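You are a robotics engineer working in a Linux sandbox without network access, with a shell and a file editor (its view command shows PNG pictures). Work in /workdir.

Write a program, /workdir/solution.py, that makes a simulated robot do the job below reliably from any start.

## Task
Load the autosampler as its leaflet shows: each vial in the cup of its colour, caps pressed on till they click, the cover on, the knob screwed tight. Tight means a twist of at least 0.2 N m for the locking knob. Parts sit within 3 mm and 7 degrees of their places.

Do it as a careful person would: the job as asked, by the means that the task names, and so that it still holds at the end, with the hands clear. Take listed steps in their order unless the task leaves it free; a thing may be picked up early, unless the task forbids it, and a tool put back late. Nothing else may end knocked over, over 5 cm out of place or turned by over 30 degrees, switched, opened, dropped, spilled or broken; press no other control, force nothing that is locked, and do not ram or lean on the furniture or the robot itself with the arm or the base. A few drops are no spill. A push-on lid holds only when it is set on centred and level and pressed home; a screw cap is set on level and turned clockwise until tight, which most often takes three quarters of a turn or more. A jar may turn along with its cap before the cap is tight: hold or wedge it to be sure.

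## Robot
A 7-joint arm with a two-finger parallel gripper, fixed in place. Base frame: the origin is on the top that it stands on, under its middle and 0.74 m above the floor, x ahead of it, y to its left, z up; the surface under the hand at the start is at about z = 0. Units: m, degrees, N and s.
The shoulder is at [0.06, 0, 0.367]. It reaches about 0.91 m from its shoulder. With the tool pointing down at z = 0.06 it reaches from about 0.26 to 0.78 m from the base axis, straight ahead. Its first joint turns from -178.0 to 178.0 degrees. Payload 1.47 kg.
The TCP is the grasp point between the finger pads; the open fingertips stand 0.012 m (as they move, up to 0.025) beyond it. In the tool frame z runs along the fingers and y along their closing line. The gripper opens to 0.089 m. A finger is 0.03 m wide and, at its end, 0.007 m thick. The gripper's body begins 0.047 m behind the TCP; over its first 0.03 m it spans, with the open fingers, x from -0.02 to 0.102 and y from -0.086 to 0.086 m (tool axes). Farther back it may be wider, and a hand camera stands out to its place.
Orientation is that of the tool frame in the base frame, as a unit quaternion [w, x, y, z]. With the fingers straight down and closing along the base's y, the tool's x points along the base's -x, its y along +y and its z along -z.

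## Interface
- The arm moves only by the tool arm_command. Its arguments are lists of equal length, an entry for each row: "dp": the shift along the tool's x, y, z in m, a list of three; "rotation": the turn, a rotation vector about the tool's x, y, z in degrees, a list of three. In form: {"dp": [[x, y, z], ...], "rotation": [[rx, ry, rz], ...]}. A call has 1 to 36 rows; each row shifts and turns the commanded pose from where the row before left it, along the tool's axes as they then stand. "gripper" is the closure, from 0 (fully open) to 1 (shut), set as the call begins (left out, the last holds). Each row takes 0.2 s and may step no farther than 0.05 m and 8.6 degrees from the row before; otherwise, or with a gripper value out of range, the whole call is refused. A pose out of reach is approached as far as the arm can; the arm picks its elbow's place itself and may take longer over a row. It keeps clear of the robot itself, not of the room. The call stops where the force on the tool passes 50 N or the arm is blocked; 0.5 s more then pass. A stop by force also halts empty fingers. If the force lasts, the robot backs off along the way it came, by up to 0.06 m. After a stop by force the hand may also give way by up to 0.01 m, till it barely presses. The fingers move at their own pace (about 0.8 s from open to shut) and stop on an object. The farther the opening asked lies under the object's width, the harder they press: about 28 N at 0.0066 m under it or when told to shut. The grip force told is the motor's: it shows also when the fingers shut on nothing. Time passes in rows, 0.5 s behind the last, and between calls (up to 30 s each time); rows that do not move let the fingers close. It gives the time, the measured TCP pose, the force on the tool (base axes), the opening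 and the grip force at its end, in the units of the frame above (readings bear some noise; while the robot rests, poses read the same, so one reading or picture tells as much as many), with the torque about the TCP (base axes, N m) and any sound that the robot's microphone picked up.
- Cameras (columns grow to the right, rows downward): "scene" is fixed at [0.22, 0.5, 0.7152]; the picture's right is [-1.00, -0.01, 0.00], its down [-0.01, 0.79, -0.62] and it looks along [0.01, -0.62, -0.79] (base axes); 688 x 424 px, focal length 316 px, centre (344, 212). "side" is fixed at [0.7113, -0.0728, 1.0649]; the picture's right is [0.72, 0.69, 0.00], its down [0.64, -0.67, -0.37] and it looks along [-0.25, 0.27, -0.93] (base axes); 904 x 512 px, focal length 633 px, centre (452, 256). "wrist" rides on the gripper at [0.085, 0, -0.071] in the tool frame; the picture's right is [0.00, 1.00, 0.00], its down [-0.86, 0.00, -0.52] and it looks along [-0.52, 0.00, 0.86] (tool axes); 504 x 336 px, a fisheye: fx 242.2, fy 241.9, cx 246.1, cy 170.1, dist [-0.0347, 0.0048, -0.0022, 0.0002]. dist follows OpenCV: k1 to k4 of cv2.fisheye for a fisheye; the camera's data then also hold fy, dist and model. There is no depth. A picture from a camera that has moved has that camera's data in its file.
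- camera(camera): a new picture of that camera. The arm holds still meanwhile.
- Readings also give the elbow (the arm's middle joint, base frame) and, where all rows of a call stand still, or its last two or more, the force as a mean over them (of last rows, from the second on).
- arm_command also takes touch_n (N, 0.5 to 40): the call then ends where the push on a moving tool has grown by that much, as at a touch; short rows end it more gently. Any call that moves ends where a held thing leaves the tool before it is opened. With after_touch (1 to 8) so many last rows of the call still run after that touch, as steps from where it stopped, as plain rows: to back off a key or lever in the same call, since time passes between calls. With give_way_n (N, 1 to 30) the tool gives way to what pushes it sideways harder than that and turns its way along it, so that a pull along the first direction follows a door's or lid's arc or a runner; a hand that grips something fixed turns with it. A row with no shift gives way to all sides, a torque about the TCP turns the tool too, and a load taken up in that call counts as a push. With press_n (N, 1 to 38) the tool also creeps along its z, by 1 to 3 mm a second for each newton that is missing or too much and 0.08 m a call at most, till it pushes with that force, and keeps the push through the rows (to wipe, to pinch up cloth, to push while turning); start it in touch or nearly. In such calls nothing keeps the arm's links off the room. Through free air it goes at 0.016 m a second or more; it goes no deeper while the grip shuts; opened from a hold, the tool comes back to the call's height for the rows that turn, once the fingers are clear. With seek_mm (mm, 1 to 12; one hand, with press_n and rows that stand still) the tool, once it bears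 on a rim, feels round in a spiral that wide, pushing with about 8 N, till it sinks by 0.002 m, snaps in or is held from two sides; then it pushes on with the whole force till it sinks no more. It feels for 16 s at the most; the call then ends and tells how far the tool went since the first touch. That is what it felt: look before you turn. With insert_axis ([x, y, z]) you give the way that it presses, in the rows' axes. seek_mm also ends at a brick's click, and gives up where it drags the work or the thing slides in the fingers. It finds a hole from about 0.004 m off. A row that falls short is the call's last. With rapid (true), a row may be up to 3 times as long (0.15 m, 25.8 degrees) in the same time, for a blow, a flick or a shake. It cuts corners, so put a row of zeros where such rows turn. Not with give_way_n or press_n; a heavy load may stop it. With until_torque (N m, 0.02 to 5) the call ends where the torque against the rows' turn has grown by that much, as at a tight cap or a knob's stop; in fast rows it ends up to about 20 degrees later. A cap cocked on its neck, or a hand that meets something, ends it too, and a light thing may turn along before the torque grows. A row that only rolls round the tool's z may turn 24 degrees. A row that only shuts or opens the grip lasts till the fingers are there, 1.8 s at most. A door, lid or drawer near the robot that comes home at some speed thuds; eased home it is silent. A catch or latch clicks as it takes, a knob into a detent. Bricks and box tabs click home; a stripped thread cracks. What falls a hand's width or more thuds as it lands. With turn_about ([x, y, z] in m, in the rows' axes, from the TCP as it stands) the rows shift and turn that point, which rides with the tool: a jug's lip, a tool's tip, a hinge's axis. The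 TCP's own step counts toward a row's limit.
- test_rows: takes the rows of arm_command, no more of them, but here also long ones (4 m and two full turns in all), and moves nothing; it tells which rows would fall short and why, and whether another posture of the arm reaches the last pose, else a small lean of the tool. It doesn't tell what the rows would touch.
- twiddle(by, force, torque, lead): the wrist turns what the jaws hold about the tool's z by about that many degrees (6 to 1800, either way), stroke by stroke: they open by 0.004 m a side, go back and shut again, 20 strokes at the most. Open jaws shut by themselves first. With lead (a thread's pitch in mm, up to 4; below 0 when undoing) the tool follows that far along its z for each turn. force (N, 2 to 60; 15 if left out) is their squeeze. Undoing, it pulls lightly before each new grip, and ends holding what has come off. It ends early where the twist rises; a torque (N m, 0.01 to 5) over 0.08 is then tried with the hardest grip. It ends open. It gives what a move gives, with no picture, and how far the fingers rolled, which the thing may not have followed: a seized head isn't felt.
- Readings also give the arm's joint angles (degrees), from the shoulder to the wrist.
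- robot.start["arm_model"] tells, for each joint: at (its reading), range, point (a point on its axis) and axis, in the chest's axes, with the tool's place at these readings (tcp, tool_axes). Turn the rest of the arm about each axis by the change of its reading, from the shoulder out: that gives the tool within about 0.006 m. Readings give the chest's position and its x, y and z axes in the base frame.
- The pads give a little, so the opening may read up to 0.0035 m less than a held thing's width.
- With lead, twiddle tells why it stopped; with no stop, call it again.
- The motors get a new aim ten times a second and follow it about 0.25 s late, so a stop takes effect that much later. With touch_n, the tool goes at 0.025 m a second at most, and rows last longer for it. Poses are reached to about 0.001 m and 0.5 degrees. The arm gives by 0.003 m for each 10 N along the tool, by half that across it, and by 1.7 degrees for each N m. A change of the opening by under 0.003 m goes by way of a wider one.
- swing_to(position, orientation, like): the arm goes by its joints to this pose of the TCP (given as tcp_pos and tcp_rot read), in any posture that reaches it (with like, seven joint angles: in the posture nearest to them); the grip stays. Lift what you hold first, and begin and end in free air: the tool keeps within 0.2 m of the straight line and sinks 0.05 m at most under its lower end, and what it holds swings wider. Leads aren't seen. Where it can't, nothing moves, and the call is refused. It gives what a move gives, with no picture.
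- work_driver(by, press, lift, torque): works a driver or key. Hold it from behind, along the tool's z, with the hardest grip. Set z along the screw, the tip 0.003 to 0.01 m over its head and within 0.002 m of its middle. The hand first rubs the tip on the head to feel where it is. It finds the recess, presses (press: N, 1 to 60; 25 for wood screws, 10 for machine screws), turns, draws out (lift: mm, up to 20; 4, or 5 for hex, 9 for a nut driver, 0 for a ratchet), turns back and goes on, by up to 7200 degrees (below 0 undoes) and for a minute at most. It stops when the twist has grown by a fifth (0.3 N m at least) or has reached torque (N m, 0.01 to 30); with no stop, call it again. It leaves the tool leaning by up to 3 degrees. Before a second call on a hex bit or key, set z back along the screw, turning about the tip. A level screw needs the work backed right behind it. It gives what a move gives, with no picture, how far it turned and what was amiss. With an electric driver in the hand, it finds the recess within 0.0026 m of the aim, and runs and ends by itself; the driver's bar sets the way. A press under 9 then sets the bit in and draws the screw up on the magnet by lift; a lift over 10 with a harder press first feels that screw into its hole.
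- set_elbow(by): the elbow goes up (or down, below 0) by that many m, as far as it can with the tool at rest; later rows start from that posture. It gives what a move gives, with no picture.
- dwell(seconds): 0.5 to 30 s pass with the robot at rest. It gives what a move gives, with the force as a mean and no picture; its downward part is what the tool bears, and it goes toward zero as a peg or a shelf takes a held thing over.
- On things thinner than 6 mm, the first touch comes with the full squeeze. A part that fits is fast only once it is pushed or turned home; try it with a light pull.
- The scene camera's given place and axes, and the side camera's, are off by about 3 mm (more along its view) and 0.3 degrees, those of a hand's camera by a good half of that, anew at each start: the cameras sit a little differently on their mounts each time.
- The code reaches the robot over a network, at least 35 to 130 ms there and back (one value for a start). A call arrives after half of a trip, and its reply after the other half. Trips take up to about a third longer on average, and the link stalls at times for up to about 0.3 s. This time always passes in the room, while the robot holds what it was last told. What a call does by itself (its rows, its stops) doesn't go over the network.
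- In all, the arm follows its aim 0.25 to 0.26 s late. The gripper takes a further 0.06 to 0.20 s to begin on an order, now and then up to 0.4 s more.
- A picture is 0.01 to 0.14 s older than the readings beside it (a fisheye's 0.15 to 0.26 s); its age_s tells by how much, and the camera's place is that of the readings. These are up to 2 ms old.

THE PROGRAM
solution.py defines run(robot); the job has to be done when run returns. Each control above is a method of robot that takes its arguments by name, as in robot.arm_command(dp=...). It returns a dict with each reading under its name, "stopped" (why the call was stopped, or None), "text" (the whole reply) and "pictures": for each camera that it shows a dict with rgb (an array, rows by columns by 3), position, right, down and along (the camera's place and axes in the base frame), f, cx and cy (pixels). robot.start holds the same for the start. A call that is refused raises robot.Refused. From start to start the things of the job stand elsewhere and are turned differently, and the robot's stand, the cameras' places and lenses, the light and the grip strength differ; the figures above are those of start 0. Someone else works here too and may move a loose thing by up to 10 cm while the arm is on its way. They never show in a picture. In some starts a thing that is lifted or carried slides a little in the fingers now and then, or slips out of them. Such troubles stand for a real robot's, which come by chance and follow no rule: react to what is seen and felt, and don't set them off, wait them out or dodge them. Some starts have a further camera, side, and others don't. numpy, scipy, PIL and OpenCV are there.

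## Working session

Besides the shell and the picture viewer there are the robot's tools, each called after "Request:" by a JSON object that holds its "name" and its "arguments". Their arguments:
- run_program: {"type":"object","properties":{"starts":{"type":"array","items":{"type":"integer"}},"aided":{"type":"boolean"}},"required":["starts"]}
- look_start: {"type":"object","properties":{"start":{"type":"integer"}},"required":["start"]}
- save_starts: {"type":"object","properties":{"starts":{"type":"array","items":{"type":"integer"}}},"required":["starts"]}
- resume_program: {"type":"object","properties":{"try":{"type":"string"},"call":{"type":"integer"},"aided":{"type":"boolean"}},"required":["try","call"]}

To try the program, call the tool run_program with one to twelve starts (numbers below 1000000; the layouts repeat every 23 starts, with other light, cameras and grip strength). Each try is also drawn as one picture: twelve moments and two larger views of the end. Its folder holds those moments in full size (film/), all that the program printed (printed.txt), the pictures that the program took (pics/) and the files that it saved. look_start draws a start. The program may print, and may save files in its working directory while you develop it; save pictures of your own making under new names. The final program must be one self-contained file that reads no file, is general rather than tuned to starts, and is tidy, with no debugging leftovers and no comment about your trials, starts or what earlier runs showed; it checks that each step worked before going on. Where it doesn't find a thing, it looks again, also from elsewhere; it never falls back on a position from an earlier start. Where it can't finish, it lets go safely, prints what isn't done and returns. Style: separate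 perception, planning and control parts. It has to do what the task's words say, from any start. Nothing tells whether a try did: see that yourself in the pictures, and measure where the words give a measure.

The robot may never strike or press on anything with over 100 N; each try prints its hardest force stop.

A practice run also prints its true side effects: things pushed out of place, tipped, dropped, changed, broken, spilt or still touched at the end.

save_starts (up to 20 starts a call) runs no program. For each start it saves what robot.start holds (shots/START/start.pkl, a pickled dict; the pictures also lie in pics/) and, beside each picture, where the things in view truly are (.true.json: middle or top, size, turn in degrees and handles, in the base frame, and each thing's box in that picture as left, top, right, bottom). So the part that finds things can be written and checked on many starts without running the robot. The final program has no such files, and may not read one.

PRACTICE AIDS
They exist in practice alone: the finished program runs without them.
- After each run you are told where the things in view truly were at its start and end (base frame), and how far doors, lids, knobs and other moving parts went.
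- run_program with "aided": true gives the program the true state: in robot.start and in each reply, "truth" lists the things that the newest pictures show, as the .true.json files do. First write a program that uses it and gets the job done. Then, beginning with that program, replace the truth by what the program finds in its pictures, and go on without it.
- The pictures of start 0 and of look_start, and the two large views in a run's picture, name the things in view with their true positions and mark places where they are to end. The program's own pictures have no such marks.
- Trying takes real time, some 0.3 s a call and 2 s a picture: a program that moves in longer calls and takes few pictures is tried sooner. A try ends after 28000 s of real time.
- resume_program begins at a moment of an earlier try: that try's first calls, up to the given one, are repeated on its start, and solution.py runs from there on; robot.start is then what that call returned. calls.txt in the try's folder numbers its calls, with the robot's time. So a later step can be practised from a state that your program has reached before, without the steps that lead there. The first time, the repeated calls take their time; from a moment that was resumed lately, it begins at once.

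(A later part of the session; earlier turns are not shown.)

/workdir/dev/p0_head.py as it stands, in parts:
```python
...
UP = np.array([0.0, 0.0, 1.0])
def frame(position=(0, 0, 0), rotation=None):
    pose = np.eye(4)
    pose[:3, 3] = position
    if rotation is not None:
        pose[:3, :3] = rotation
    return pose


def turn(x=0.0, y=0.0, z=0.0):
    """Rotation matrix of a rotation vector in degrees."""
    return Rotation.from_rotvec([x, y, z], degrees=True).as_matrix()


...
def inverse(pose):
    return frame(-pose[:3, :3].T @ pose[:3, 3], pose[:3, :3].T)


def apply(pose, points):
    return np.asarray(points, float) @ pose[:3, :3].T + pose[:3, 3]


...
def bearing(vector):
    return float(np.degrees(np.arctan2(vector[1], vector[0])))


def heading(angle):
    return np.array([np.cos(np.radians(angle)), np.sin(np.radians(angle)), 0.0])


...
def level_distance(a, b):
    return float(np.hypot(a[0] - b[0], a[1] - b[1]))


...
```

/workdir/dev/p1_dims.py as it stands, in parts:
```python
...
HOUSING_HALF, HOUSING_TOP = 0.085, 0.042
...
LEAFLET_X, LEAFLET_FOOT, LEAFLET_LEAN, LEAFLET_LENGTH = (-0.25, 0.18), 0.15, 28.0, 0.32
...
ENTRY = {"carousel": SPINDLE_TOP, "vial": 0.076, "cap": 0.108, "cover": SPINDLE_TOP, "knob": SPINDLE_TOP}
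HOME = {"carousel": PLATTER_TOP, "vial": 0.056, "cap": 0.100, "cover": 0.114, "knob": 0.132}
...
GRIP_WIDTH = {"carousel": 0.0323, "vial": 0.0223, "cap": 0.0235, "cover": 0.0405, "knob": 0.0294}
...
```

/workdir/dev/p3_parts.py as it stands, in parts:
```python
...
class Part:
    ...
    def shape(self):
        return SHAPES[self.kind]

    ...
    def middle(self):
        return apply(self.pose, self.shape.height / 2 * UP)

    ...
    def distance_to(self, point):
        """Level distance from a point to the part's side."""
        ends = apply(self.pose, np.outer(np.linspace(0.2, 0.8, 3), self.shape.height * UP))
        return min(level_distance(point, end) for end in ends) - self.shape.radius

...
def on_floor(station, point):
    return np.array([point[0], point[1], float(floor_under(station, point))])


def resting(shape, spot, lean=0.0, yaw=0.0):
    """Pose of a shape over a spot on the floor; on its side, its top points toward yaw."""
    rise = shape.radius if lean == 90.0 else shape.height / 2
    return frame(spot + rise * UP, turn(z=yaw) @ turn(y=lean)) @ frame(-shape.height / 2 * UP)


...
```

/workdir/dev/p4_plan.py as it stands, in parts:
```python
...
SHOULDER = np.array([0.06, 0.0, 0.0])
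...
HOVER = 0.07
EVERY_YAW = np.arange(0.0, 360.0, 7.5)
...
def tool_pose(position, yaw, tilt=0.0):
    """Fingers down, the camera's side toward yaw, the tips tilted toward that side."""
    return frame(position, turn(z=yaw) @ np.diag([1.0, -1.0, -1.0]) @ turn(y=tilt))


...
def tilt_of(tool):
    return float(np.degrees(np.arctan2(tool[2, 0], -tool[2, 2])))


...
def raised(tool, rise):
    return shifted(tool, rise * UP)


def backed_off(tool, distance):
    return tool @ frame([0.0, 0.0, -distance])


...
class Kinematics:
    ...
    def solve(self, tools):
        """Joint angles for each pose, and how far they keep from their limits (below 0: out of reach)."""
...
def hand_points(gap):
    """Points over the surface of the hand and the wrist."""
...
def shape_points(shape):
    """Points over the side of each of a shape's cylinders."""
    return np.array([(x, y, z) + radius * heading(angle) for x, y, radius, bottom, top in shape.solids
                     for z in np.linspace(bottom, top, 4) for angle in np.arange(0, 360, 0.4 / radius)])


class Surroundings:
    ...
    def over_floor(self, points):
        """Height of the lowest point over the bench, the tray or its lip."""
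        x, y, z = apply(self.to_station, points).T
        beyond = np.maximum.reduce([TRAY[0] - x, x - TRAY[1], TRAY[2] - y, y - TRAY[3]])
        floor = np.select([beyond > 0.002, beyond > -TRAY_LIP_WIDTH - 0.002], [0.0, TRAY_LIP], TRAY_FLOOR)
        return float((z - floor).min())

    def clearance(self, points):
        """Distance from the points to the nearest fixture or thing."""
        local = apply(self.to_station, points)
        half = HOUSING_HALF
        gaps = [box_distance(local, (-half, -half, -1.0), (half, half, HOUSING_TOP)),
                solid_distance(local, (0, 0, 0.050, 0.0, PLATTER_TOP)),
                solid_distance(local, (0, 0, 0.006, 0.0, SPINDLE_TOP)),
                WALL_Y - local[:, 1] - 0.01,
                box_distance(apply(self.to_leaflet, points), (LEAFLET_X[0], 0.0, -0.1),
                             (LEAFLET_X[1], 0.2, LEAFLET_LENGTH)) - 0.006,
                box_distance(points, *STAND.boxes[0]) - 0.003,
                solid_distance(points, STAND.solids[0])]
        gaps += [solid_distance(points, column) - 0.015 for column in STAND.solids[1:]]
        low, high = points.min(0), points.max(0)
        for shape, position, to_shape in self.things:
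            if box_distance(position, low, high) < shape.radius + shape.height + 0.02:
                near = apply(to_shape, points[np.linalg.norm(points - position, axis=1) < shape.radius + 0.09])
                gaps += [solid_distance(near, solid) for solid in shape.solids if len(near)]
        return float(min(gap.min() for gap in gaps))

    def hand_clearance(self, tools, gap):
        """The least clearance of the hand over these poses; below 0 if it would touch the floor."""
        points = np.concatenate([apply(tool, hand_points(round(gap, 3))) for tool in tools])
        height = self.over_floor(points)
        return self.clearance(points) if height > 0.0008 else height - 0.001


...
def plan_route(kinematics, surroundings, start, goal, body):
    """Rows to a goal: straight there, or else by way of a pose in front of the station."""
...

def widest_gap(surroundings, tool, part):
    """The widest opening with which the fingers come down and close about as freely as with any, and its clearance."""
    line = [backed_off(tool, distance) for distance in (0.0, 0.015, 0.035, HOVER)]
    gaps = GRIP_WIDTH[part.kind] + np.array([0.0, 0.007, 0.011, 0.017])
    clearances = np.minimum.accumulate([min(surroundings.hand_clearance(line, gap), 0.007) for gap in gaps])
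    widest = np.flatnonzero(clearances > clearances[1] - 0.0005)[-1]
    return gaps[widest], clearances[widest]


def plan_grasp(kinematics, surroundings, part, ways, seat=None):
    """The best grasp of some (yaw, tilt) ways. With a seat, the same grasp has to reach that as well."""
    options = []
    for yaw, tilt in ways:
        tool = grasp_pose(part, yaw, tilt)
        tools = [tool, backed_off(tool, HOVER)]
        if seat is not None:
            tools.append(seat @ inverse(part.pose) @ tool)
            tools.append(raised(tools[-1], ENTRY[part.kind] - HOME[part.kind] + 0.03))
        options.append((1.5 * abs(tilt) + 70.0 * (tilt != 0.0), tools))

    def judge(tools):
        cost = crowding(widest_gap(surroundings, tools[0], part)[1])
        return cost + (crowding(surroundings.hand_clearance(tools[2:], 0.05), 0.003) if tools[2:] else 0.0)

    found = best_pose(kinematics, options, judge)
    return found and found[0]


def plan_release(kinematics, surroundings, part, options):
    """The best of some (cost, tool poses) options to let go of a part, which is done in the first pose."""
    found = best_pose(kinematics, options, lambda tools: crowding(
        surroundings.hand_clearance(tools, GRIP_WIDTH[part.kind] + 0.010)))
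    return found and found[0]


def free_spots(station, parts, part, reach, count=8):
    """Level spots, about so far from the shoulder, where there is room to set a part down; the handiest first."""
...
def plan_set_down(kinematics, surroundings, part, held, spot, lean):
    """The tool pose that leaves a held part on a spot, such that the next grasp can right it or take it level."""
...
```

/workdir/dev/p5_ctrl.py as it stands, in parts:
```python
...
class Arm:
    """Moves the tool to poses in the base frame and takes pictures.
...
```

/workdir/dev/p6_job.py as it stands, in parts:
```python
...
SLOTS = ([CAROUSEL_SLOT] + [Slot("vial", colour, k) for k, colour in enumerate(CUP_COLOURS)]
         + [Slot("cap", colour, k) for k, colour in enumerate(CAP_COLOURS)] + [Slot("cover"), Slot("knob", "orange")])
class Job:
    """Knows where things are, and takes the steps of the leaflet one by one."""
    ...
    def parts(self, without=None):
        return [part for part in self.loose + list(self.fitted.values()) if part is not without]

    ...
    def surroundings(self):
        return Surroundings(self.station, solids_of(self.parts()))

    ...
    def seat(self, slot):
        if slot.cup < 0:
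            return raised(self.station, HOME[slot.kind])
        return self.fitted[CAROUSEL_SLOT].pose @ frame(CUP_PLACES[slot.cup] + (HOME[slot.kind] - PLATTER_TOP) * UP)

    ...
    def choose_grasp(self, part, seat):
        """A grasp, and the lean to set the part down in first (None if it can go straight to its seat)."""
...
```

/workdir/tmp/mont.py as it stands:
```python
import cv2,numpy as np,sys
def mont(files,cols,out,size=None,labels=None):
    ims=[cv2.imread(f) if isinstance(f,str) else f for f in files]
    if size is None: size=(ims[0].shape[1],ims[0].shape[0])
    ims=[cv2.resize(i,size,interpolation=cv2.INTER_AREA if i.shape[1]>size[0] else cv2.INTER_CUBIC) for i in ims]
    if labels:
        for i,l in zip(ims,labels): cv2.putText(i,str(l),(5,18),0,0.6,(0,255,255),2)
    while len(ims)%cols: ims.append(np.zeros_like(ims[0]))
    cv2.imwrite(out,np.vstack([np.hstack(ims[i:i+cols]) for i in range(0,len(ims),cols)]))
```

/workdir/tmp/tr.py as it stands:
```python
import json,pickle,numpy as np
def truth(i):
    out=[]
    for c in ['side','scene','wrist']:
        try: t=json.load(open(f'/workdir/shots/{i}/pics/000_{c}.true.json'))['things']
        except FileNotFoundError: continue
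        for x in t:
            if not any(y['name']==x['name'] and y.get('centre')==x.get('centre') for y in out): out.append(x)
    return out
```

```bash
cd /workdir; python3 - <<'E'
s=open('dev/p4_plan.py').read()
a=s.index('def widest_gap'); b=s.index('def plan_grasp')
s=s[:a]+'''def widest_gap(surroundings, tool, part):
    """The widest opening with which the fingers come down and close about as freely as with any, and its clearance."""
    width = GRIP_WIDTH[part.kind]
    if not surroundings.floor_is_clear(apply(tool, hand_points(round(width, 3)))):
        return width, -1.0
    line = [backed_off(tool, distance) for distance in (0.0, 0.015, 0.035, HOVER)]
    gaps = width + np.array([0.007, 0.011, 0.017])
    clearances = np.minimum.accumulate([min(surroundings.hand_clearance(line, gap), 0.007) for gap in gaps])
    widest = np.flatnonzero(clearances > clearances[0] - 0.0005)[-1]
    return gaps[widest], clearances[widest]


'''+s[b:]
s=s.replace('''        height = self.over_floor(points)
        return self.clearance(points) if height > 0.0008 else height - 0.001
''','''        return self.clearance(points) if self.floor_is_clear(points) else -1.0
''')
s=s.replace('''    def clearance(self, points):''','''    def floor_is_clear(self, points):
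        return self.over_floor(points) > 0.0008

    def clearance(self, points):''')
open('dev/p4_plan.py','w').write(s)
E
cat > tmp/d3.py <<'E'
exec(open('/workdir/dev/devutil.py').read())
import multiprocessing as mp
R=pickle.load(open('tmp/scene.pkl','rb'))
class Rb: pass
def job(i):
    rb=Rb(); rb.start=pickle.load(open(f'shots/{i}/start.pkl','rb'))
    j=Job.__new__(Job); j.arm=Arm(rb); j.station,_,P=R[i]; j.loose=[Part(*p) for p in P]; j.fitted={}; j.carried=None
    for p in j.loose:
        if p.kind=='cover': p.pose=frame(p.pose[:3,3],j.station[:3,:3])
    return j
def route(j,a,b,gap,part=None,held=None):
    body=hand_points(round(gap,3))[::3]
    if part is not None: body=np.concatenate([body,apply(held,shape_points(part.shape))])
    return plan_route(j.arm.kinematics,j.surroundings(),a,b,body)
def sim_slot(j,slot,part,cur,out,verbose=False):
    K=j.arm.kinematics
    for n in range(8):
        tool,lean=j.choose_grasp(part,j.seat(slot))
        r=level_distance(part.middle,SHOULDER)
        if tool is None: out.append(f'NOGRASP {part} r{r:.2f} lean{part.lean:.0f}'); j.loose.remove(part); return cur,False
        g,c=widest_gap(j.surroundings(),tool,part)
        if cur is not None and route(j,cur,backed_off(tool,HOVER),g) is None: out.append(f'NOPATH to {part}')
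        if verbose or abs(tilt_of(tool))>29 or c<0.005 or (not part.colour and (lean is not None or abs(tilt_of(tool))>1)): out.append(f'{part} r{r:.2f} l{part.lean:.0f} t{tilt_of(tool):.0f} c{c*1e3:.0f} {lean}')
        j.loose.remove(part); held=inverse(tool)@part.pose; w=GRIP_WIDTH[part.kind]
        if lean is None: break
        for spot in free_spots(j.station,j.parts(),part,0.65 if lean else 0.47):
            t=plan_set_down(K,j.surroundings(),part,held,spot,lean)
            if t is not None and route(j,tool,raised(t,0.025),w,part,held): break
        else: out.append(f'NOSPOT {part}'); return cur,False
        pose=t@held; part.pose=pose; drop=part.middle[2]
        part.pose=resting(part.shape,on_floor(j.station,part.middle),lean,bearing(pose[:3,2 if lean==90 else 0])); j.loose.append(part); cur=raised(t,0.045)
        if drop-part.middle[2]>0.002: out.append('drop%.0f'%((drop-part.middle[2])*1e3))
    else: out.append(f'LOOP {part}'); j.loose.remove(part); return cur,False
    rise=ENTRY[slot.kind]-HOME[slot.kind]+0.008
    tools=[j.seat(slot)@frame(rotation=turn(z=y))@inverse(held) for y in (EVERY_YAW if part.colour else [0])]
    rel=plan_release(K,j.surroundings(),part,[(0.,[t,raised(t,rise)]) for t in tools])
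    if rel is None: out.append(f'NOREL {slot}'); return cur,False
    if route(j,tool,raised(rel,rise),w,part,held) is None: out.append(f'NOPATH with {part}')
    return raised(rel,0.045),True
def one(i):
    j=job(i); out=[]; t=time.time(); cur=None
    for slot in SLOTS:
        part=min((p for p in j.loose if p.label==slot.label),key=lambda p:level_distance(p.middle,j.station[:3,3]))
        cur,ok=sim_slot(j,slot,part,cur,out)
        part.pose=j.seat(slot); j.fitted[slot]=part
    print(i,'%.0fs'%(time.time()-t),'R%.2f'%level_distance(j.station[:3,3],SHOULDER),'; '.join(out),flush=True)
if __name__=='__main__':
    ids=[int(a) for a in sys.argv[1:]] or range(23)
    with mp.Pool(2) as pool: pool.map(one,ids,1)
E
export OMP_NUM_THREADS=1; time python3 tmp/d3.py
```

```text
0 19s R0.51 carousel r0.40 l0 t0 c3 None; white vial r0.48 l0 t0 c3 None; brown vial r0.37 l0 t0 c3 None; yellow vial r0.34 l0 t0 c3 None; green vial r0.39 l0 t0 c3 None; purple vial r0.28 l0 t0 c3 None; orange vial r0.25 l0 t0 c3 None; teal vial r0.33 l0 t0 c3 None; brown vial r0.28 l0 t0 c3 None; white cap r0.58 l0 t0 c3 None; red cap r0.34 l0 t0 c3 None; blue cap r0.50 l0 t0 c3 None; blue cap r0.57 l0 t0 c3 None; blue cap r0.53 l0 t0 c3 None; blue cap r0.65 l0 t0 c3 None; blue cap r0.82 l0 t38 c3 0.0; blue cap r0.59 l0 t0 c3 None; red cap r0.82 l0 t38 c3 0.0; red cap r0.58 l0 t0 c3 None; cover r0.68 l0 t0 c3 None; orange knob r0.70 l0 t0 c3 None
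1 28s R0.54 carousel r0.72 l0 t7 c3 None; white vial r0.78 l0 t22 c3 0.0; white vial r0.55 l0 t0 c3 None; brown vial r0.43 l0 t0 c3 None; yellow vial r0.68 l0 t0 c3 None; green vial r0.39 l0 t0 c3 None; purple vial r0.62 l0 t0 c3 None; orange vial r0.67 l0 t0 c3 None; teal vial r0.72 l0 t7 c3 0.0; teal vial r0.58 l0 t0 c3 None; brown vial r0.47 l0 t0 c3 None; white cap r0.14 l0 t-22 c3 0.0; white cap r0.36 l0 t0 c3 None; red cap r0.51 l0 t0 c3 None; blue cap r0.43 l0 t0 c3 None; blue cap r0.34 l0 t0 c3 None; blue cap r0.37 l0 t0 c3 None; blue cap r0.41 l0 t0 c3 None; blue cap r0.22 l0 t-7 c3 0.0; blue cap r0.37 l0 t0 c3 None; red cap r0.21 l0 t-7 c3 0.0; red cap r0.36 l0 t0 c3 None; cover r0.45 l0 t0 c3 None; orange knob r0.35 l0 t-7 c3 0.0; orange knob r0.37 l0 t0 c3 None
2 24s R0.46 carousel r0.71 l0 t0 c3 None; white vial r0.68 l0 t0 c3 None; brown vial r0.59 l0 t0 c3 None; yellow vial r0.73 l0 t7 c3 0.0; yellow vial r0.58 l0 t0 c3 None; green vial r0.60 l0 t0 c3 None; purple vial r0.42 l0 t0 c3 None; orange vial r0.69 l0 t0 c3 None; teal vial r0.39 l0 t0 c3 None; brown vial r0.56 l0 t0 c3 None; white cap r0.35 l0 t0 c3 None; red cap r0.57 l0 t0 c3 None; blue cap r0.50 l0 t0 c3 None; blue cap r0.14 l0 t-22 c3 0.0; blue cap r0.36 l0 t0 c3 None; blue cap r0.31 l0 t0 c3 None; blue cap r0.18 l0 t-15 c3 0.0; blue cap r0.36 l0 t0 c3 None; blue cap r0.25 l0 t0 c3 None; red cap r0.20 l0 t-15 c3 0.0; red cap r0.36 l0 t0 c3 None; cover r0.29 l0 t0 c3 None; orange knob r0.48 l0 t0 c3 None
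3 23s R0.55 carousel r0.79 l0 t-30 c3 None; white vial r0.73 l0 t7 c3 0.0; white vial r0.55 l0 t0 c3 None; brown vial r0.71 l0 t0 c3 None; yellow vial r0.45 l0 t0 c3 None; green vial r0.66 l0 t0 c3 None; purple vial r0.71 l0 t0 c3 None; orange vial r0.53 l0 t0 c3 None; teal vial r0.66 l0 t0 c3 None; brown vial r0.65 l0 t0 c3 None; white cap r0.39 l0 t0 c3 None; red cap r0.50 l0 t0 c3 None; blue cap r0.39 l0 t0 c3 None; blue cap r0.30 l0 t0 c3 None; blue cap r0.30 l0 t0 c3 None; blue cap r0.24 l0 t-7 c3 0.0; blue cap r0.36 l0 t0 c3 None; blue cap r0.35 l0 t0 c3 None; red cap r0.60 l0 t0 c3 None; cover r0.43 l0 t0 c3 None; orange knob r0.20 l0 t-15 c3 0.0; orange knob r0.36 l0 t0 c3 None
4 21s R0.55 carousel r0.74 l0 t7 c3 None; white vial r0.50 l0 t0 c3 None; brown vial r0.59 l0 t0 c3 None; yellow vial r0.48 l0 t0 c3 None; green vial r0.81 l0 t30 c3 0.0; green vial r0.57 l0 t0 c3 None; purple vial r0.53 l0 t0 c3 None; orange vial r0.74 l0 t15 c3 0.0; orange vial r0.57 l0 t0 c3 None; teal vial r0.57 l0 t0 c3 None; brown vial r0.65 l0 t0 c3 None; white cap r0.36 l0 t0 c3 None; red cap r0.61 l0 t0 c3 None; blue cap r0.33 l0 t0 c3 None; blue cap r0.38 l0 t0 c3 None; blue cap r0.42 l0 t0 c3 None; blue cap r0.32 l0 t0 c3 None; blue cap r0.22 l0 t0 c3 None; red cap r0.18 l0 t-15 c3 0.0; red cap r0.36 l0 t0 c3 None; cover r0.43 l0 t0 c3 None; orange knob r0.28 l0 t0 c3 None
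5 19s R0.54 carousel r0.44 l0 t0 c3 None; white vial r0.50 l0 t0 c3 None; brown vial r0.44 l0 t0 c3 None; yellow vial r0.33 l0 t0 c3 None; green vial r0.31 l0 t0 c3 None; purple vial r0.30 l0 t0 c3 None; orange vial r0.37 l0 t0 c3 None; teal vial r0.32 l0 t0 c3 None; brown vial r0.39 l0 t0 c3 None; white cap r0.46 l0 t0 c3 None; red cap r0.79 l0 t30 c3 0.0; red cap r0.58 l0 t0 c3 None; blue cap r0.46 l0 t0 c3 None; blue cap r0.63 l0 t0 c3 None; blue cap r0.51 l0 t0 c3 None; blue cap r0.35 l0 t0 c3 None; blue cap r0.76 l0 t15 c3 0.0; blue cap r0.58 l0 t0 c3 None; red cap r0.67 l0 t0 c3 None; cover r0.71 l0 t0 c3 None; orange knob r0.82 l0 t38 c3 0.0; orange knob r0.58 l0 t0 c3 None
6 20s R0.53 carousel r0.71 l0 t0 c3 None; white vial r0.47 l0 t0 c3 None; brown vial r0.66 l0 t0 c3 None; yellow vial r0.52 l0 t0 c3 None; green vial r0.35 l0 t0 c3 None; purple vial r0.51 l0 t0 c3 None; orange vial r0.63 l0 t0 c3 None; teal vial r0.81 l0 t30 c3 0.0; teal vial r0.58 l0 t0 c3 None; brown vial r0.58 l90 t52 c3 0.0; brown vial r0.58 l0 t0 c3 None; white cap r0.38 l0 t7 c3 0.0; white cap r0.39 l0 t0 c3 None; red cap r0.29 l0 t7 c3 0.0; red cap r0.37 l0 t0 c3 None; blue cap r0.38 l0 t0 c3 None; blue cap r0.41 l0 t0 c3 None; blue cap r0.42 l0 t0 c3 None; blue cap r0.32 l0 t0 c3 None; blue cap r0.35 l0 t0 c3 None; red cap r0.29 l0 t0 c3 None; cover r0.42 l0 t0 c3 None; orange knob r0.23 l0 t0 c3 None
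7 20s R0.49 carousel r0.69 l0 t0 c3 None; white vial r0.64 l0 t0 c3 None; brown vial r0.69 l0 t0 c3 None; yellow vial r0.66 l0 t0 c3 None; green vial r0.33 l0 t0 c3 None; purple vial r0.37 l0 t0 c3 None; orange vial r0.51 l0 t0 c3 None; teal vial r0.71 l0 t0 c3 None; brown vial r0.61 l0 t0 c3 None; white cap r0.47 l0 t0 c3 None; red cap r0.21 l0 t-7 c3 0.0; red cap r0.37 l0 t0 c3 None; blue cap r0.41 l0 t0 c3 None; blue cap r0.43 l0 t0 c3 None; blue cap r0.48 l0 t0 c3 None; blue cap r0.30 l0 t0 c3 None; blue cap r0.29 l0 t0 c3 None; red cap r0.25 l0 t0 c3 None; cover r0.35 l0 t0 c3 None; orange knob r0.18 l0 t-15 c3 0.0; orange knob r0.36 l0 t0 c3 None
8 19s R0.53 carousel r0.71 l0 t0 c3 None; white vial r0.80 l0 t30 c3 0.0; white vial r0.50 l0 t0 c3 None; brown vial r0.47 l0 t0 c3 None; yellow vial r0.64 l0 t0 c3 None; green vial r0.65 l0 t0 c3 None; purple vial r0.27 l0 t0 c3 None; orange vial r0.34 l0 t0 c3 None; teal vial r0.55 l0 t0 c3 None; brown vial r0.65 l0 t0 c3 None; white cap r0.21 l0 t-7 c3 0.0; white cap r0.37 l0 t0 c3 None; red cap r0.55 l0 t0 c3 None; blue cap r0.43 l0 t0 c3 None; blue cap r0.40 l0 t0 c3 None; blue cap r0.27 l0 t-7 c3 0.0; blue cap r0.36 l0 t0 c3 None; blue cap r0.27 l0 t0 c3 None; blue cap r0.32 l0 t0 c3 None; red cap r0.38 l0 t0 c3 None; cover r0.42 l0 t0 c3 None; orange knob r0.26 l0 t0 c3 None
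9 25s R0.55 carousel r0.74 l0 t7 c3 None; white vial r0.51 l0 t0 c3 None; brown vial r0.65 l0 t0 c3 None; yellow vial r0.83 l0 t38 c3 0.0; yellow vial r0.57 l0 t0 c3 None; green vial r0.53 l0 t0 c3 None; purple vial r0.38 l0 t0 c3 None; orange vial r0.63 l0 t0 c3 None; teal vial r0.45 l0 t0 c3 None; brown vial r0.72 l0 t7 c3 0.0; brown vial r0.57 l0 t0 c3 None; white cap r0.38 l0 t0 c3 None; red cap r0.42 l0 t7 c3 0.0; red cap r0.42 l0 t0 c3 None; blue cap r0.37 l0 t0 c3 None; blue cap r0.29 l0 t0 c3 None; blue cap r0.31 l0 t0 c3 None; blue cap r0.22 l0 t-7 c3 0.0; blue cap r0.36 l0 t0 c3 None; blue cap r0.42 l0 t0 c3 None; red cap r0.20 l0 t-7 c3 0.0; red cap r0.36 l0 t0 c3 None; cover r0.43 l0 t0 c3 None; orange knob r0.26 l0 t0 c3 None
10 21s R0.54 carousel r0.44 l0 t0 c3 None; white vial r0.38 l0 t0 c3 None; brown vial r0.37 l0 t0 c3 None; yellow vial r0.39 l0 t0 c3 None; green vial r0.49 l0 t0 c3 None; purple vial r0.31 l0 t0 c3 None; orange vial r0.43 l0 t0 c3 None; teal vial r0.29 l0 t0 c3 None; brown vial r0.25 l0 t0 c3 None; white cap r0.65 l0 t0 c3 None; red cap r0.76 l0 t15 c3 0.0; red cap r0.57 l0 t0 c3 None; blue cap r0.49 l0 t0 c3 None; blue cap r0.60 l0 t0 c3 None; blue cap r0.40 l0 t0 c3 None; blue cap r0.57 l0 t0 c3 None; blue cap r0.74 l0 t15 c3 0.0; blue cap r0.59 l0 t0 c3 None; red cap r0.54 l0 t0 c3 None; cover r0.71 l0 t0 c3 None; orange knob r0.66 l0 t0 c3 None
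11 19s R0.53 carousel r0.71 l0 t0 c3 None; white vial r0.50 l0 t0 c3 None; brown vial r0.60 l0 t0 c3 None; yellow vial r0.63 l0 t0 c3 None; green vial r0.61 l0 t0 c3 None; purple vial r0.66 l0 t0 c3 None; orange vial r0.51 l0 t0 c3 None; teal vial r0.54 l0 t0 c3 None; brown vial r0.46 l0 t0 c3 None; white cap r0.46 l0 t0 c3 None; red cap r0.34 l0 t7 c3 0.0; red cap r0.40 l0 t0 c3 None; blue cap r0.51 l0 t0 c3 None; blue cap r0.38 l0 t0 c3 None; blue cap r0.28 l0 t0 c3 None; blue cap r0.31 l0 t0 c3 None; blue cap r0.29 l0 t0 c3 None; red cap r0.16 l0 t-15 c3 0.0; red cap r0.36 l0 t0 c3 None; cover r0.42 l0 t0 c3 None; orange knob r0.30 l0 t0 c3 None
12 21s R0.45 carousel r0.65 l0 t0 c3 None; white vial r0.41 l0 t0 c3 None; brown vial r0.43 l0 t0 c3 None; yellow vial r0.32 l0 t0 c3 None; green vial r0.51 l0 t0 c3 None; purple vial r0.40 l0 t0 c3 None; orange vial r0.57 l0 t0 c3 None; teal vial r0.37 l0 t0 c3 None; brown vial r0.63 l0 t0 c3 None; white cap r0.39 l0 t0 c3 None; red cap r0.34 l0 t0 c3 None; blue cap r0.31 l0 t0 c3 None; blue cap r0.21 l0 t-7 c3 0.0; blue cap r0.36 l0 t0 c3 None; blue cap r0.25 l0 t0 c3 None; blue cap r0.18 l0 t-15 c3 0.0; blue cap r0.36 l0 t0 c3 None; blue cap r0.46 l0 t0 c3 None; red cap r0.24 l0 t0 c3 None; cover r0.38 l0 t0 c3 None; orange knob r0.27 l0 t-7 c3 0.0; orange knob r0.37 l0 t0 c3 None
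13 23s R0.54 carousel r0.73 l0 t7 c3 None; white vial r0.59 l0 t0 c3 None; brown vial r0.50 l0 t0 c3 None; yellow vial r0.81 l0 t30 c3 0.0; yellow vial r0.58 l0 t0 c3 None; green vial r0.44 l0 t0 c3 None; purple vial r0.36 l0 t0 c3 None; orange vial r0.52 l0 t0 c3 None; teal vial r0.78 l0 t22 c3 0.0; teal vial r0.58 l0 t0 c3 None; brown vial r0.66 l0 t0 c3 None; white cap r0.21 l0 t-7 c3 0.0; white cap r0.36 l0 t0 c3 None; red cap r0.56 l0 t0 c3 None; blue cap r0.54 l0 t0 c3 None; blue cap r0.32 l0 t0 c3 None; blue cap r0.31 l0 t0 c3 None; blue cap r0.25 l0 t-7 c3 0.0; blue cap r0.36 l0 t0 c3 None; blue cap r0.27 l0 t0 c3 None; red cap r0.38 l0 t0 c3 None; cover r0.40 l0 t0 c3 None; orange knob r0.34 l0 t0 c3 None
14 21s R0.51 carousel r0.40 l0 t0 c3 None; white vial r0.34 l0 t0 c3 None; brown vial r0.45 l0 t0 c3 None; yellow vial r0.20 l0 t-15 c3 0.0; yellow vial r0.37 l0 t0 c3 None; green vial r0.40 l0 t0 c3 None; purple vial r0.30 l0 t0 c3 None; orange vial r0.40 l0 t0 c3 None; teal vial r0.54 l0 t0 c3 None; brown vial r0.33 l0 t0 c3 None; white cap r0.63 l0 t0 c3 None; red cap r0.76 l0 t15 c3 0.0; red cap r0.57 l0 t0 c3 None; blue cap r0.39 l0 t0 c3 None; blue cap r0.51 l0 t0 c3 None; blue cap r0.55 l0 t0 c3 None; blue cap r0.75 l0 t15 c3 0.0; blue cap r0.57 l0 t0 c3 None; blue cap r0.76 l0 t15 c3 0.0; blue cap r0.57 l0 t0 c3 None; red cap r0.82 l0 t38 c3 0.0; red cap r0.57 l0 t0 c3 None; cover r0.68 l0 t0 c3 None; orange knob r0.59 l0 t0 c3 None
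15 22s R0.49 carousel r0.69 l0 t0 c3 None; white vial r0.53 l0 t0 c3 None; brown vial r0.55 l0 t0 c3 None; yellow vial r0.47 l0 t0 c3 None; green vial r0.54 l0 t0 c3 None; purple vial r0.38 l0 t0 c3 None; orange vial r0.72 l0 t7 c3 0.0; orange vial r0.58 l0 t0 c3 None; teal vial r0.66 l0 t0 c3 None; brown vial r0.78 l0 t22 c3 0.0; brown vial r0.58 l0 t0 c3 None; white cap r0.32 l0 t0 c3 None; red cap r0.32 l0 t0 c3 None; blue cap r0.46 l0 t0 c3 None; blue cap r0.62 l0 t0 c3 None; blue cap r0.24 l0 t0 c3 None; blue cap r0.25 l0 t0 c3 None; blue cap r0.19 l0 t-15 c3 0.0; blue cap r0.34 l0 t0 c3 None; red cap r0.16 l0 t-15 c3 0.0; red cap r0.36 l0 t0 c3 None; cover r0.35 l0 t0 c3 None; orange knob r0.32 l0 t0 c3 None
16 21s R0.54 carousel r0.72 l0 t7 c3 None; white vial r0.43 l0 t0 c3 None; brown vial r0.53 l0 t0 c3 None; yellow vial r0.68 l0 t0 c3 None; green vial r0.45 l0 t0 c3 None; purple vial r0.63 l0 t0 c3 None; orange vial r0.65 l0 t0 c3 None; teal vial r0.58 l0 t0 c3 None; brown vial r0.76 l0 t15 c3 0.0; brown vial r0.58 l0 t0 c3 None; white cap r0.30 l0 t0 c3 None; red cap r0.55 l0 t0 c3 None; blue cap r0.49 l0 t0 c3 None; blue cap r0.44 l0 t0 c3 None; blue cap r0.26 l0 t0 c3 None; blue cap r0.28 l0 t0 c3 None; blue cap r0.21 l0 t-15 c3 0.0; blue cap r0.36 l0 t0 c3 None; red cap r0.15 l0 t-22 c3 0.0; red cap r0.36 l0 t0 c3 None; cover r0.41 l0 t0 c3 None; orange knob r0.20 l0 t-15 c3 0.0; orange knob r0.36 l0 t0 c3 None
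17 22s R0.53 carousel r0.71 l0 t0 c3 None; white vial r0.79 l0 t22 c3 0.0; white vial r0.56 l0 t0 c3 None; brown vial r0.58 l0 t0 c3 None; yellow vial r0.63 l0 t0 c3 None; green vial r0.41 l0 t0 c3 None; purple vial r0.33 l0 t0 c3 None; orange vial r0.43 l0 t0 c3 None; teal vial r0.77 l0 t15 c3 0.0; teal vial r0.56 l0 t0 c3 None; brown vial r0.65 l0 t0 c3 None; white cap r0.27 l0 t0 c3 None; red cap r0.29 l0 t0 c3 None; blue cap r0.44 l0 t0 c3 None; blue cap r0.48 l0 t7 c3 0.0; blue cap r0.46 l0 t0 c3 None; blue cap r0.36 l0 t0 c3 None; blue cap r0.28 l0 t0 c3 None; blue cap r0.22 l0 t-7 c3 0.0; blue cap r0.37 l0 t0 c3 None; red cap r0.37 l0 t0 c3 None; cover r0.42 l0 t0 c3 None; orange knob r0.13 l0 t-22 c3 0.0; orange knob r0.36 l0 t0 c3 None
18 19s R0.52 carousel r0.71 l0 t0 c3 None; white vial r0.54 l0 t0 c3 None; brown vial r0.50 l0 t0 c3 None; yellow vial r0.52 l0 t0 c3 None; green vial r0.61 l0 t0 c3 None; purple vial r0.49 l0 t0 c3 None; orange vial r0.79 l0 t22 c3 0.0; orange vial r0.55 l0 t0 c3 None; teal vial r0.64 l0 t0 c3 None; brown vial r0.72 l0 t7 c3 0.0; brown vial r0.57 l0 t0 c3 None; white cap r0.44 l0 t0 c3 None; red cap r0.38 l0 t0 c3 None; blue cap r0.41 l0 t0 c3 None; blue cap r0.35 l0 t0 c3 None; blue cap r0.32 l0 t0 c3 None; blue cap r0.44 l0 t0 c3 None; blue cap r0.19 l0 t-15 c3 0.0; blue cap r0.37 l0 t0 c3 None; red cap r0.26 l0 t0 c3 None; cover r0.42 l0 t0 c3 None; orange knob r0.27 l0 t0 c3 None
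19 18s R0.45 carousel r0.62 l0 t0 c3 None; white vial r0.55 l0 t0 c3 None; brown vial r0.48 l0 t0 c3 None; yellow vial r0.40 l0 t0 c3 None; green vial r0.39 l0 t0 c3 None; purple vial r0.41 l0 t0 c3 None; orange vial r0.62 l0 t0 c3 None; teal vial r0.42 l0 t0 c3 None; brown vial r0.62 l0 t0 c3 None; white cap r0.27 l0 t0 c3 None; red cap r0.34 l0 t0 c3 None; blue cap r0.32 l0 t0 c3 None; blue cap r0.28 l0 t0 c3 None; blue cap r0.34 l0 t0 c3 None; blue cap r0.26 l0 t0 c3 None; blue cap r0.19 l0 t-15 c3 0.0; blue cap r0.40 l0 t0 c3 None; red cap r0.15 l0 t-22 c3 0.0; red cap r0.36 l0 t0 c3 None; cover r0.37 l0 t0 c3 None; orange knob r0.36 l0 t0 c3 None
20 19s R0.54 carousel r0.72 l0 t7 c3 None; white vial r0.41 l0 t0 c3 None; brown vial r0.49 l0 t0 c3 None; yellow vial r0.52 l0 t0 c3 None; green vial r0.58 l0 t0 c3 None; purple vial r0.73 l0 t7 c3 0.0; purple vial r0.57 l0 t0 c3 None; orange vial r0.45 l0 t0 c3 None; teal vial r0.63 l0 t0 c3 None; brown vial r0.62 l0 t0 c3 None; white cap r0.35 l0 t0 c3 None; red cap r0.44 l0 t0 c3 None; blue cap r0.36 l0 t0 c3 None; blue cap r0.26 l0 t-15 c3 0.0; blue cap r0.36 l0 t0 c3 None; blue cap r0.23 l0 t0 c3 None; blue cap r0.50 l0 t0 c3 None; blue cap r0.24 l0 t0 c3 None; red cap r0.29 l0 t0 c3 None; cover r0.45 l0 t0 c3 None; orange knob r0.45 l0 t-7 c3 0.0; orange knob r0.42 l0 t0 c3 None
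21 26s R0.49 carousel r0.69 l0 t0 c3 None; white vial r0.69 l0 t0 c3 None; brown vial r0.38 l0 t0 c3 None; yellow vial r0.76 l0 t15 c3 0.0; yellow vial r0.58 l0 t0 c3 None; green vial r0.47 l0 t0 c3 None; purple vial r0.49 l0 t0 c3 None; orange vial r0.58 l0 t0 c3 None; teal vial r0.79 l0 t22 c3 0.0; teal vial r0.58 l0 t0 c3 None; brown vial r0.66 l0 t0 c3 None; white cap r0.49 l0 t-7 c3 0.0; white cap r0.50 l0 t0 c3 None; red cap r0.25 l0 t0 c3 None; blue cap r0.44 l0 t0 c3 None; blue cap r0.30 l0 t0 c3 None; blue cap r0.41 l0 t0 c3 None; blue cap r0.59 l0 t0 c3 None; blue cap r0.25 l0 t-7 c3 0.0; blue cap r0.36 l0 t0 c3 None; red cap r0.17 l0 t-30 c3 0.0; red cap r0.36 l0 t0 c3 None; cover r0.33 l0 t0 c3 None; orange knob r0.20 l0 t-15 c3 0.0; orange knob r0.36 l0 t0 c3 None
22 22s R0.55 carousel r0.73 l0 t7 c3 None; white vial r0.62 l0 t0 c3 None; brown vial r0.44 l0 t0 c3 None; yellow vial r0.63 l0 t0 c3 None; green vial r0.35 l0 t0 c3 None; purple vial r0.21 l0 t-7 c3 0.0; purple vial r0.41 l0 t0 c3 None; orange vial r0.83 l0 t38 c3 0.0; orange vial r0.57 l0 t0 c3 None; teal vial r0.43 l0 t0 c3 None; brown vial r0.70 l0 t0 c3 None; white cap r0.48 l0 t7 c3 0.0; white cap r0.47 l0 t0 c3 None; red cap r0.33 l0 t0 c3 None; blue cap r0.51 l0 t0 c3 None; blue cap r0.33 l0 t0 c3 None; blue cap r0.26 l0 t0 c3 None; blue cap r0.20 l0 t-15 c3 0.0; blue cap r0.36 l0 t0 c3 None; blue cap r0.25 l0 t0 c3 None; red cap r0.28 l0 t0 c3 None; cover r0.43 l0 t0 c3 None; orange knob r0.41 l0 t0 c3 None
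real	4m8.426s
user	8m5.424s
sys	0m2.441s
```

```bash
cd /workdir; python3 - <<'E'
s=open('dev/p4_plan.py').read()
a=s.index('def widest_gap'); b=s.index('def plan_grasp')
s=s[:a]+'''def best_gap(surroundings, tool, part):
    """The opening that keeps the fingers clearest on their way down, and its clearance."""
    width = GRIP_WIDTH[part.kind]
    if not surroundings.floor_is_clear(apply(tool, hand_points(round(width, 3)))):
        return width, -1.0
    line = [backed_off(tool, distance) for distance in (0.0, 0.015, 0.035, HOVER)]
    gaps = width + np.array([0.017, 0.011, 0.007])
    clearances = [surroundings.hand_clearance(line, gap) for gap in gaps]
    return gaps[np.argmax(clearances)], max(clearances)


'''+s[b:]
open('dev/p4_plan.py','w').write(s)
E
sed -i 's/widest_gap/best_gap/g' dev/p4_plan.py dev/p6_job.py tmp/d3.py
cat > tmp/d6.py <<'E'
exec(open('/workdir/tmp/d3.py').read().replace("__name__=='__main__'","False"))
def one(n):
    rng=np.random.default_rng(n); i=n%23; j=job(i); out=[]; t=time.time()
    kind,lean=[('cap',180.),('cap',90.),('vial',90.),('knob',180.),('knob',90.)][n%5]
    for slot in SLOTS:
        part=min((p for p in j.loose if p.label==slot.label),key=lambda p:level_distance(p.middle,j.station[:3,3]))
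        if slot.kind==kind and (kind=='knob' or rng.random()<0.3 or slot.cup==7): break
        j.loose.remove(part); part.pose=j.seat(slot); j.fitted[slot]=part
    others=j.parts(part)
    while True:
        s=rng.random(); p=part.middle*s+(1-s)*j.station[:3,3]+rng.normal(0,0.04,3)
        x,y,_=apply(inverse(j.station),p)
        new=Part(part.kind,resting(part.shape,on_floor(j.station,p),lean,rng.uniform(0,360)),1,part.colour)
        if max(abs(x),abs(y))>HOUSING_HALF+part.shape.height/2+0.005 and y<LEAFLET_FOOT-0.03 and all(o.distance_to(new.middle)>0.02 for o in others): break
    part.pose=new.pose
    cur,ok=sim_slot(j,slot,part,None,out,True)
    print(n,'ok' if ok else 'FAIL','%.0fs'%(time.time()-t),'at %.0f,%.0f'%(x*1e3,y*1e3),'; '.join(o.replace(str(part)+' ','') for o in out),kind,flush=True)
with mp.Pool(2) as pool: pool.map(one,range(int(sys.argv[1]),int(sys.argv[2])),1)
E
export OMP_NUM_THREADS=1; time python3 tmp/d3.py; time python3 tmp/d6.py 0 60
```

```text
0 8s R0.51 blue cap r0.82 l0 t38 c8 0.0; red cap r0.82 l0 t38 c8 0.0
1 8s R0.54 carousel r0.72 l0 t7 c8 None
2 8s R0.46 
3 8s R0.55 carousel r0.79 l0 t-30 c8 None
4 7s R0.55 carousel r0.74 l0 t7 c8 None; green vial r0.81 l0 t30 c8 0.0
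5 7s R0.54 red cap r0.79 l0 t30 c8 0.0; orange knob r0.82 l0 t38 c8 0.0
6 7s R0.53 teal vial r0.81 l0 t30 c8 0.0; brown vial r0.58 l90 t52 c8 0.0
7 7s R0.49 
8 7s R0.53 white vial r0.80 l0 t30 c8 0.0
9 9s R0.55 carousel r0.74 l0 t7 c8 None; yellow vial r0.83 l0 t38 c8 0.0
10 8s R0.54 
11 9s R0.53 
12 8s R0.45 
13 9s R0.54 carousel r0.73 l0 t7 c8 None; yellow vial r0.81 l0 t30 c8 0.0
14 9s R0.51 red cap r0.82 l0 t38 c8 0.0
15 8s R0.49 
16 8s R0.54 carousel r0.72 l0 t7 c8 None; blue cap r0.49 l0 t0 c4 None
17 8s R0.53 
18 9s R0.52 
19 7s R0.45 
20 7s R0.54 carousel r0.72 l0 t7 c8 None
21 10s R0.49 red cap r0.17 l0 t-38 c5 0.0
22 9s R0.55 carousel r0.73 l0 t7 c8 None; orange vial r0.83 l0 t38 c8 0.0; blue cap r0.51 l0 t0 c3 None
0 FAIL 0s at -94,-171 r0.33 l180 t0 c8 180.0; r0.54 l180 t52 c8 90.0; NOSPOT red cap cap
1 ok 0s at -2,-148 r0.45 l90 t52 c8 0.0; drop13; r0.45 l0 t0 c8 None cap
2 ok 1s at -209,-170 r0.65 l90 t-10 c8 90.0; r0.66 l90 t52 c8 0.0; r0.58 l0 t0 c8 None vial
4 FAIL 0s at 214,-219 NOGRASP r0.25 lean90 knob
3 FAIL 1s at 19,-113 r0.48 l180 t52 c7 90.0; NOSPOT orange knob knob
5 FAIL 0s at 185,-154 r0.62 l180 t52 c8 90.0; NOSPOT blue cap cap
6 ok 1s at 426,-79 r0.25 l90 t0 c8 90.0; r0.54 l90 t52 c8 0.0; drop13; r0.54 l0 t0 c8 None cap
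7 ok 1s at 186,-158 r0.26 l90 t0 c9 90.0; r0.55 l90 t52 c8 0.0; r0.55 l0 t0 c8 None vial
9 FAIL 0s at 344,-73 NOGRASP r0.26 lean90 knob
8 FAIL 1s at 214,-22 r0.37 l180 t0 c8 180.0; r0.67 l180 t52 c8 90.0; NOSPOT orange knob knob
10 FAIL 1s at 261,-55 r0.73 l180 t52 c8 90.0; NOSPOT red cap cap
11 ok 1s at 8,-122 r0.45 l90 t30 c5 90.0; r0.63 l90 t52 c8 0.0; drop13; r0.58 l0 t0 c8 None cap
13 FAIL 0s at 406,-69 r0.22 l180 t0 c8 180.0; r0.54 l180 t52 c8 90.0; NOSPOT orange knob knob
14 FAIL 0s at 114,-209 NOGRASP r0.52 lean90 knob
15 FAIL 1s at -81,-112 r0.53 l180 t52 c8 90.0; NOSPOT blue cap cap
16 ok 0s at -38,-128 r0.52 l90 t52 c8 0.0; drop13; r0.51 l0 t0 c8 None cap
12 FAIL 2s at 30,-121 r0.35 l90 t10 c4 90.0; r0.59 l90 t0 c9 90.0; r0.59 l90 t0 c9 90.0; r0.59 l90 t0 c9 90.0; r0.59 l90 t0 c9 90.0; r0.59 l90 t0 c9 90.0; r0.59 l90 t0 c9 90.0; r0.59 l90 t0 c9 90.0; LOOP white vial vial
18 ok 1s at 161,-78 r0.35 l180 t0 c8 180.0; r0.64 l180 t52 c8 90.0; drop5; r0.64 l90 t52 c8 0.0; drop9; r0.57 l0 t0 c8 None knob
17 FAIL 2s at -190,-49 r0.66 l90 t0 c9 90.0; r0.67 l90 t0 c9 90.0; r0.67 l90 t0 c9 90.0; r0.67 l90 t0 c9 90.0; r0.67 l90 t0 c9 90.0; r0.67 l90 t0 c9 90.0; r0.67 l90 t0 c9 90.0; r0.67 l90 t0 c9 90.0; LOOP brown vial vial
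20 FAIL 0s at 88,-123 r0.39 l180 t52 c8 90.0; NOSPOT white cap cap
19 ok 1s at 142,19 r0.39 l90 t-10 c7 90.0; r0.60 l90 t52 c5 0.0; drop9; r0.58 l0 t0 c8 None knob
21 ok 1s at 146,-99 r0.32 l90 t0 c8 90.0; r0.54 l90 t52 c8 0.0; drop13; r0.54 l0 t0 c8 None cap
22 ok 1s at 15,-194 r0.45 l90 t-10 c5 90.0; r0.55 l90 t52 c8 0.0; r0.55 l0 t0 c8 None vial
23 FAIL 0s at 207,-112 r0.64 l180 t52 c8 90.0; NOSPOT orange knob knob
25 FAIL 0s at 113,-229 r0.34 l180 t0 c8 180.0; r0.55 l180 t52 c8 90.0; NOSPOT white cap cap
24 ok 1s at 164,31 r0.47 l90 t0 c8 90.0; r0.52 l90 t52 c8 0.0; drop9; r0.47 l0 t0 c8 None knob
26 ok 1s at 23,-136 r0.46 l90 t0 c8 90.0; r0.54 l90 t52 c8 0.0; drop13; r0.54 l0 t0 c8 None cap
28 FAIL 0s at 354,-161 NOGRASP r0.77 lean180 knob
27 ok 1s at 38,-126 r0.45 l90 t0 c3 90.0; r0.55 l90 t52 c8 0.0; r0.55 l0 t0 c8 None vial
29 ok 1s at 225,-163 r0.25 l90 t0 c8 90.0; r0.54 l90 t52 c8 0.0; drop9; r0.54 l0 t0 c8 None knob
31 ok 0s at -87,-246 r0.50 l90 t0 c8 90.0; r0.54 l90 t52 c8 0.0; drop13; r0.54 l0 t0 c8 None cap
32 ok 1s at -5,-122 r0.49 l90 t30 c3 90.0; r0.55 l90 t52 c5 0.0; r0.55 l0 t0 c8 None vial
33 ok 1s at 98,-130 r0.55 l180 t52 c8 90.0; drop5; r0.63 l90 t52 c8 0.0; drop9; r0.57 l0 t0 c8 None knob
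34 FAIL 0s at -36,-109 NOGRASP r0.50 lean90 knob
35 ok 1s at 10,-162 r0.34 l180 t0 c8 180.0; r0.54 l180 t52 c8 90.0; drop10; r0.54 l90 t52 c8 0.0; drop13; r0.54 l0 t0 c8 None cap
36 ok 1s at 128,-67 r0.39 l90 t20 c7 90.0; r0.54 l90 t52 c8 0.0; drop13; r0.54 l0 t0 c8 None cap
37 ok 1s at 25,-117 r0.46 l90 t-10 c7 90.0; r0.55 l90 t52 c8 0.0; r0.55 l0 t0 c8 None vial
38 FAIL 1s at 194,36 r0.36 l180 t0 c8 180.0; r0.67 l180 t52 c8 90.0; NOSPOT orange knob knob
39 ok 1s at 182,-44 r0.36 l90 t20 c8 90.0; r0.54 l90 t52 c8 0.0; drop9; r0.54 l0 t0 c8 None knob
40 ok 1s at 7,-144 r0.44 l180 t52 c8 90.0; drop9; r0.56 l90 t52 c8 0.0; drop13; r0.56 l0 t0 c8 None cap
41 ok 1s at 50,-169 r0.39 l90 t0 c3 90.0; r0.55 l90 t52 c8 0.0; drop13; r0.55 l0 t0 c8 None cap
42 FAIL 0s at -86,-209 NOGRASP r0.41 lean90 vial
43 FAIL 0s at 188,69 r0.49 l180 t52 c8 90.0; NOSPOT orange knob knob
44 ok 1s at 271,-70 r0.22 l90 t-10 c8 90.0; r0.54 l90 t52 c8 0.0; drop9; r0.54 l0 t0 c8 None knob
45 FAIL 0s at 182,-97 r0.34 l180 t0 c8 180.0; r0.55 l180 t52 c8 90.0; NOSPOT red cap cap
46 FAIL 0s at -67,-108 NOGRASP r0.39 lean90 cap
47 FAIL 0s at 55,-218 NOGRASP r0.37 lean90 vial
48 FAIL 1s at -56,-121 r0.50 l180 t52 c8 90.0; NOSPOT orange knob knob
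49 ok 1s at 139,11 r0.45 l90 t20 c8 90.0; r0.71 l90 t52 c5 0.0; drop9; r0.58 l0 t0 c8 None knob
30 FAIL 12s at -32,-100 NOGRASP r0.49 lean180 cap
50 FAIL 0s at 315,99 r0.44 l180 t52 c8 90.0; NOSPOT blue cap cap
51 ok 1s at -3,-176 r0.44 l90 t30 c3 90.0; r0.54 l90 t52 c8 0.0; drop13; r0.54 l0 t0 c8 None cap
52 ok 1s at 125,-124 r0.35 l90 t0 c9 90.0; r0.54 l90 t52 c8 0.0; r0.54 l0 t0 c8 None vial
53 FAIL 1s at 232,-82 r0.25 l180 t0 c8 180.0; r0.54 l180 t52 c8 90.0; NOSPOT orange knob knob
54 ok 1s at 207,-50 r0.35 l90 t0 c8 90.0; r0.66 l90 t52 c8 0.0; drop9; r0.58 l0 t0 c8 None knob
56 FAIL 0s at 332,-38 NOGRASP r0.80 lean90 cap
57 ok 1s at -152,-261 r0.56 l90 t0 c9 90.0; r0.57 l90 t52 c8 0.0; r0.57 l0 t0 c8 None vial
58 FAIL 0s at 158,44 r0.41 l180 t52 c8 90.0; NOSPOT orange knob knob
59 ok 1s at 135,22 r0.44 l90 t0 c6 90.0; r0.70 l90 t52 c5 0.0; drop9; r0.58 l0 t0 c8 None knob
55 FAIL 12s at 104,-22 NOGRASP r0.45 lean180 cap
real	1m34.069s
user	3m1.682s
sys	0m0.841s

real	0m35.049s
user	0m59.539s
sys	0m0.235s
```

```bash
cd /workdir; cat > tmp/d7.py <<'E'
exec(open('/workdir/tmp/d3.py').read().replace("__name__=='__main__'","False"))
j=job(4); K=j.arm.kinematics
print('reach map: tilt x radius: rolls (abs, of 0..150 step 15) that are feasible')
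for tilt in (-52,-45,-38,-30,-15,0,15,30,38,45,52,60):
    row=[]
    for r in np.arange(0.2,0.86,0.05):
        T=[tool_pose(SHOULDER+r*heading(-20)+0.02*UP,-20+roll,tilt) for roll in np.arange(0,151,15)]
        m=np.minimum(K.solve(T)[1],K.solve([backed_off(t,HOVER) for t in T])[1]); row.append(''.join('#' if x>2 else '.' for x in m))
    print('%3d'%tilt,' '.join(row))
print('   ',' '.join('%11.2f'%r for r in np.arange(0.2,0.86,0.05))); print(np.degrees(K.limits))
E
OMP_NUM_THREADS=1 python3 tmp/d7.py
```

```text
reach map: tilt x radius: rolls (abs, of 0..150 step 15) that are feasible
-52 ##########. #########.# ##########. ##########. #########.# ..########. ....######. .....#####. ......####. ......####. .......###. ........### ..........# ...........
-45 ##########. #########.. ##########. ##########. ##########. #########.. ...#######. ....######. .....#####. ......##### .......#### ........### ..........# ...........
-38 ##########. ########### ##########. ##########. #########.. ##########. ##########. ...#######. .....###### ......##### .......#### ........### ..........# ...........
-30 #########.. #########.# ##########. ########### ##########. ##########. ##########. ########### ....####### .....###### .......#### ........### ........... ...........
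-15 ##########. ########### ########### ##########. ##########. ########### ########### ########### ########### ...######## ......##### .........## ........... ...........
  0 ........... ########### ########### ########### ########### ########### ########### ########### ########### ########### ########### ........... ........... ...........
 15 ........... ..#........ ##......... #########.. ##########. ##########. ##########. ##########. ########### ##########. #######.... ####....... ........... ...........
 30 ........... ........... ........... ##......... #.#.####... #########.. ##########. ##########. #########.. ########... ######..... #####...... ##......... ...........
 38 ........... ........... ##......... ##......... ##......... ##..#####.. ##########. ##.#######. ########... #######.... ######..... #####...... ###........ ...........
 45 ........... ........... ........... .#......... ##......... ##...####.. ###.######. #########.. ########... #######.... #.####..... #####...... ###........ ...........
 52 ........... ........... ........... ........... .#......... ##....##... ###..####.. ########... #######.... #######.... ######..... #####...... ###........ ...........
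 60 ........... ........... ........... ........... ........... .##....#... ###..####.. ###.####... #######.... ######..... ######..... ##.##...... #.#........ ...........
           0.20        0.25        0.30        0.35        0.40        0.45        0.50        0.55        0.60        0.65        0.70        0.75        0.80        0.85
[[-175.  175.]
 [-116.  118.]
 [-175.  175.]
 [  -3.  181.]
 [-175.  175.]
 [ -95.  178.]
 [-175.  175.]]
```

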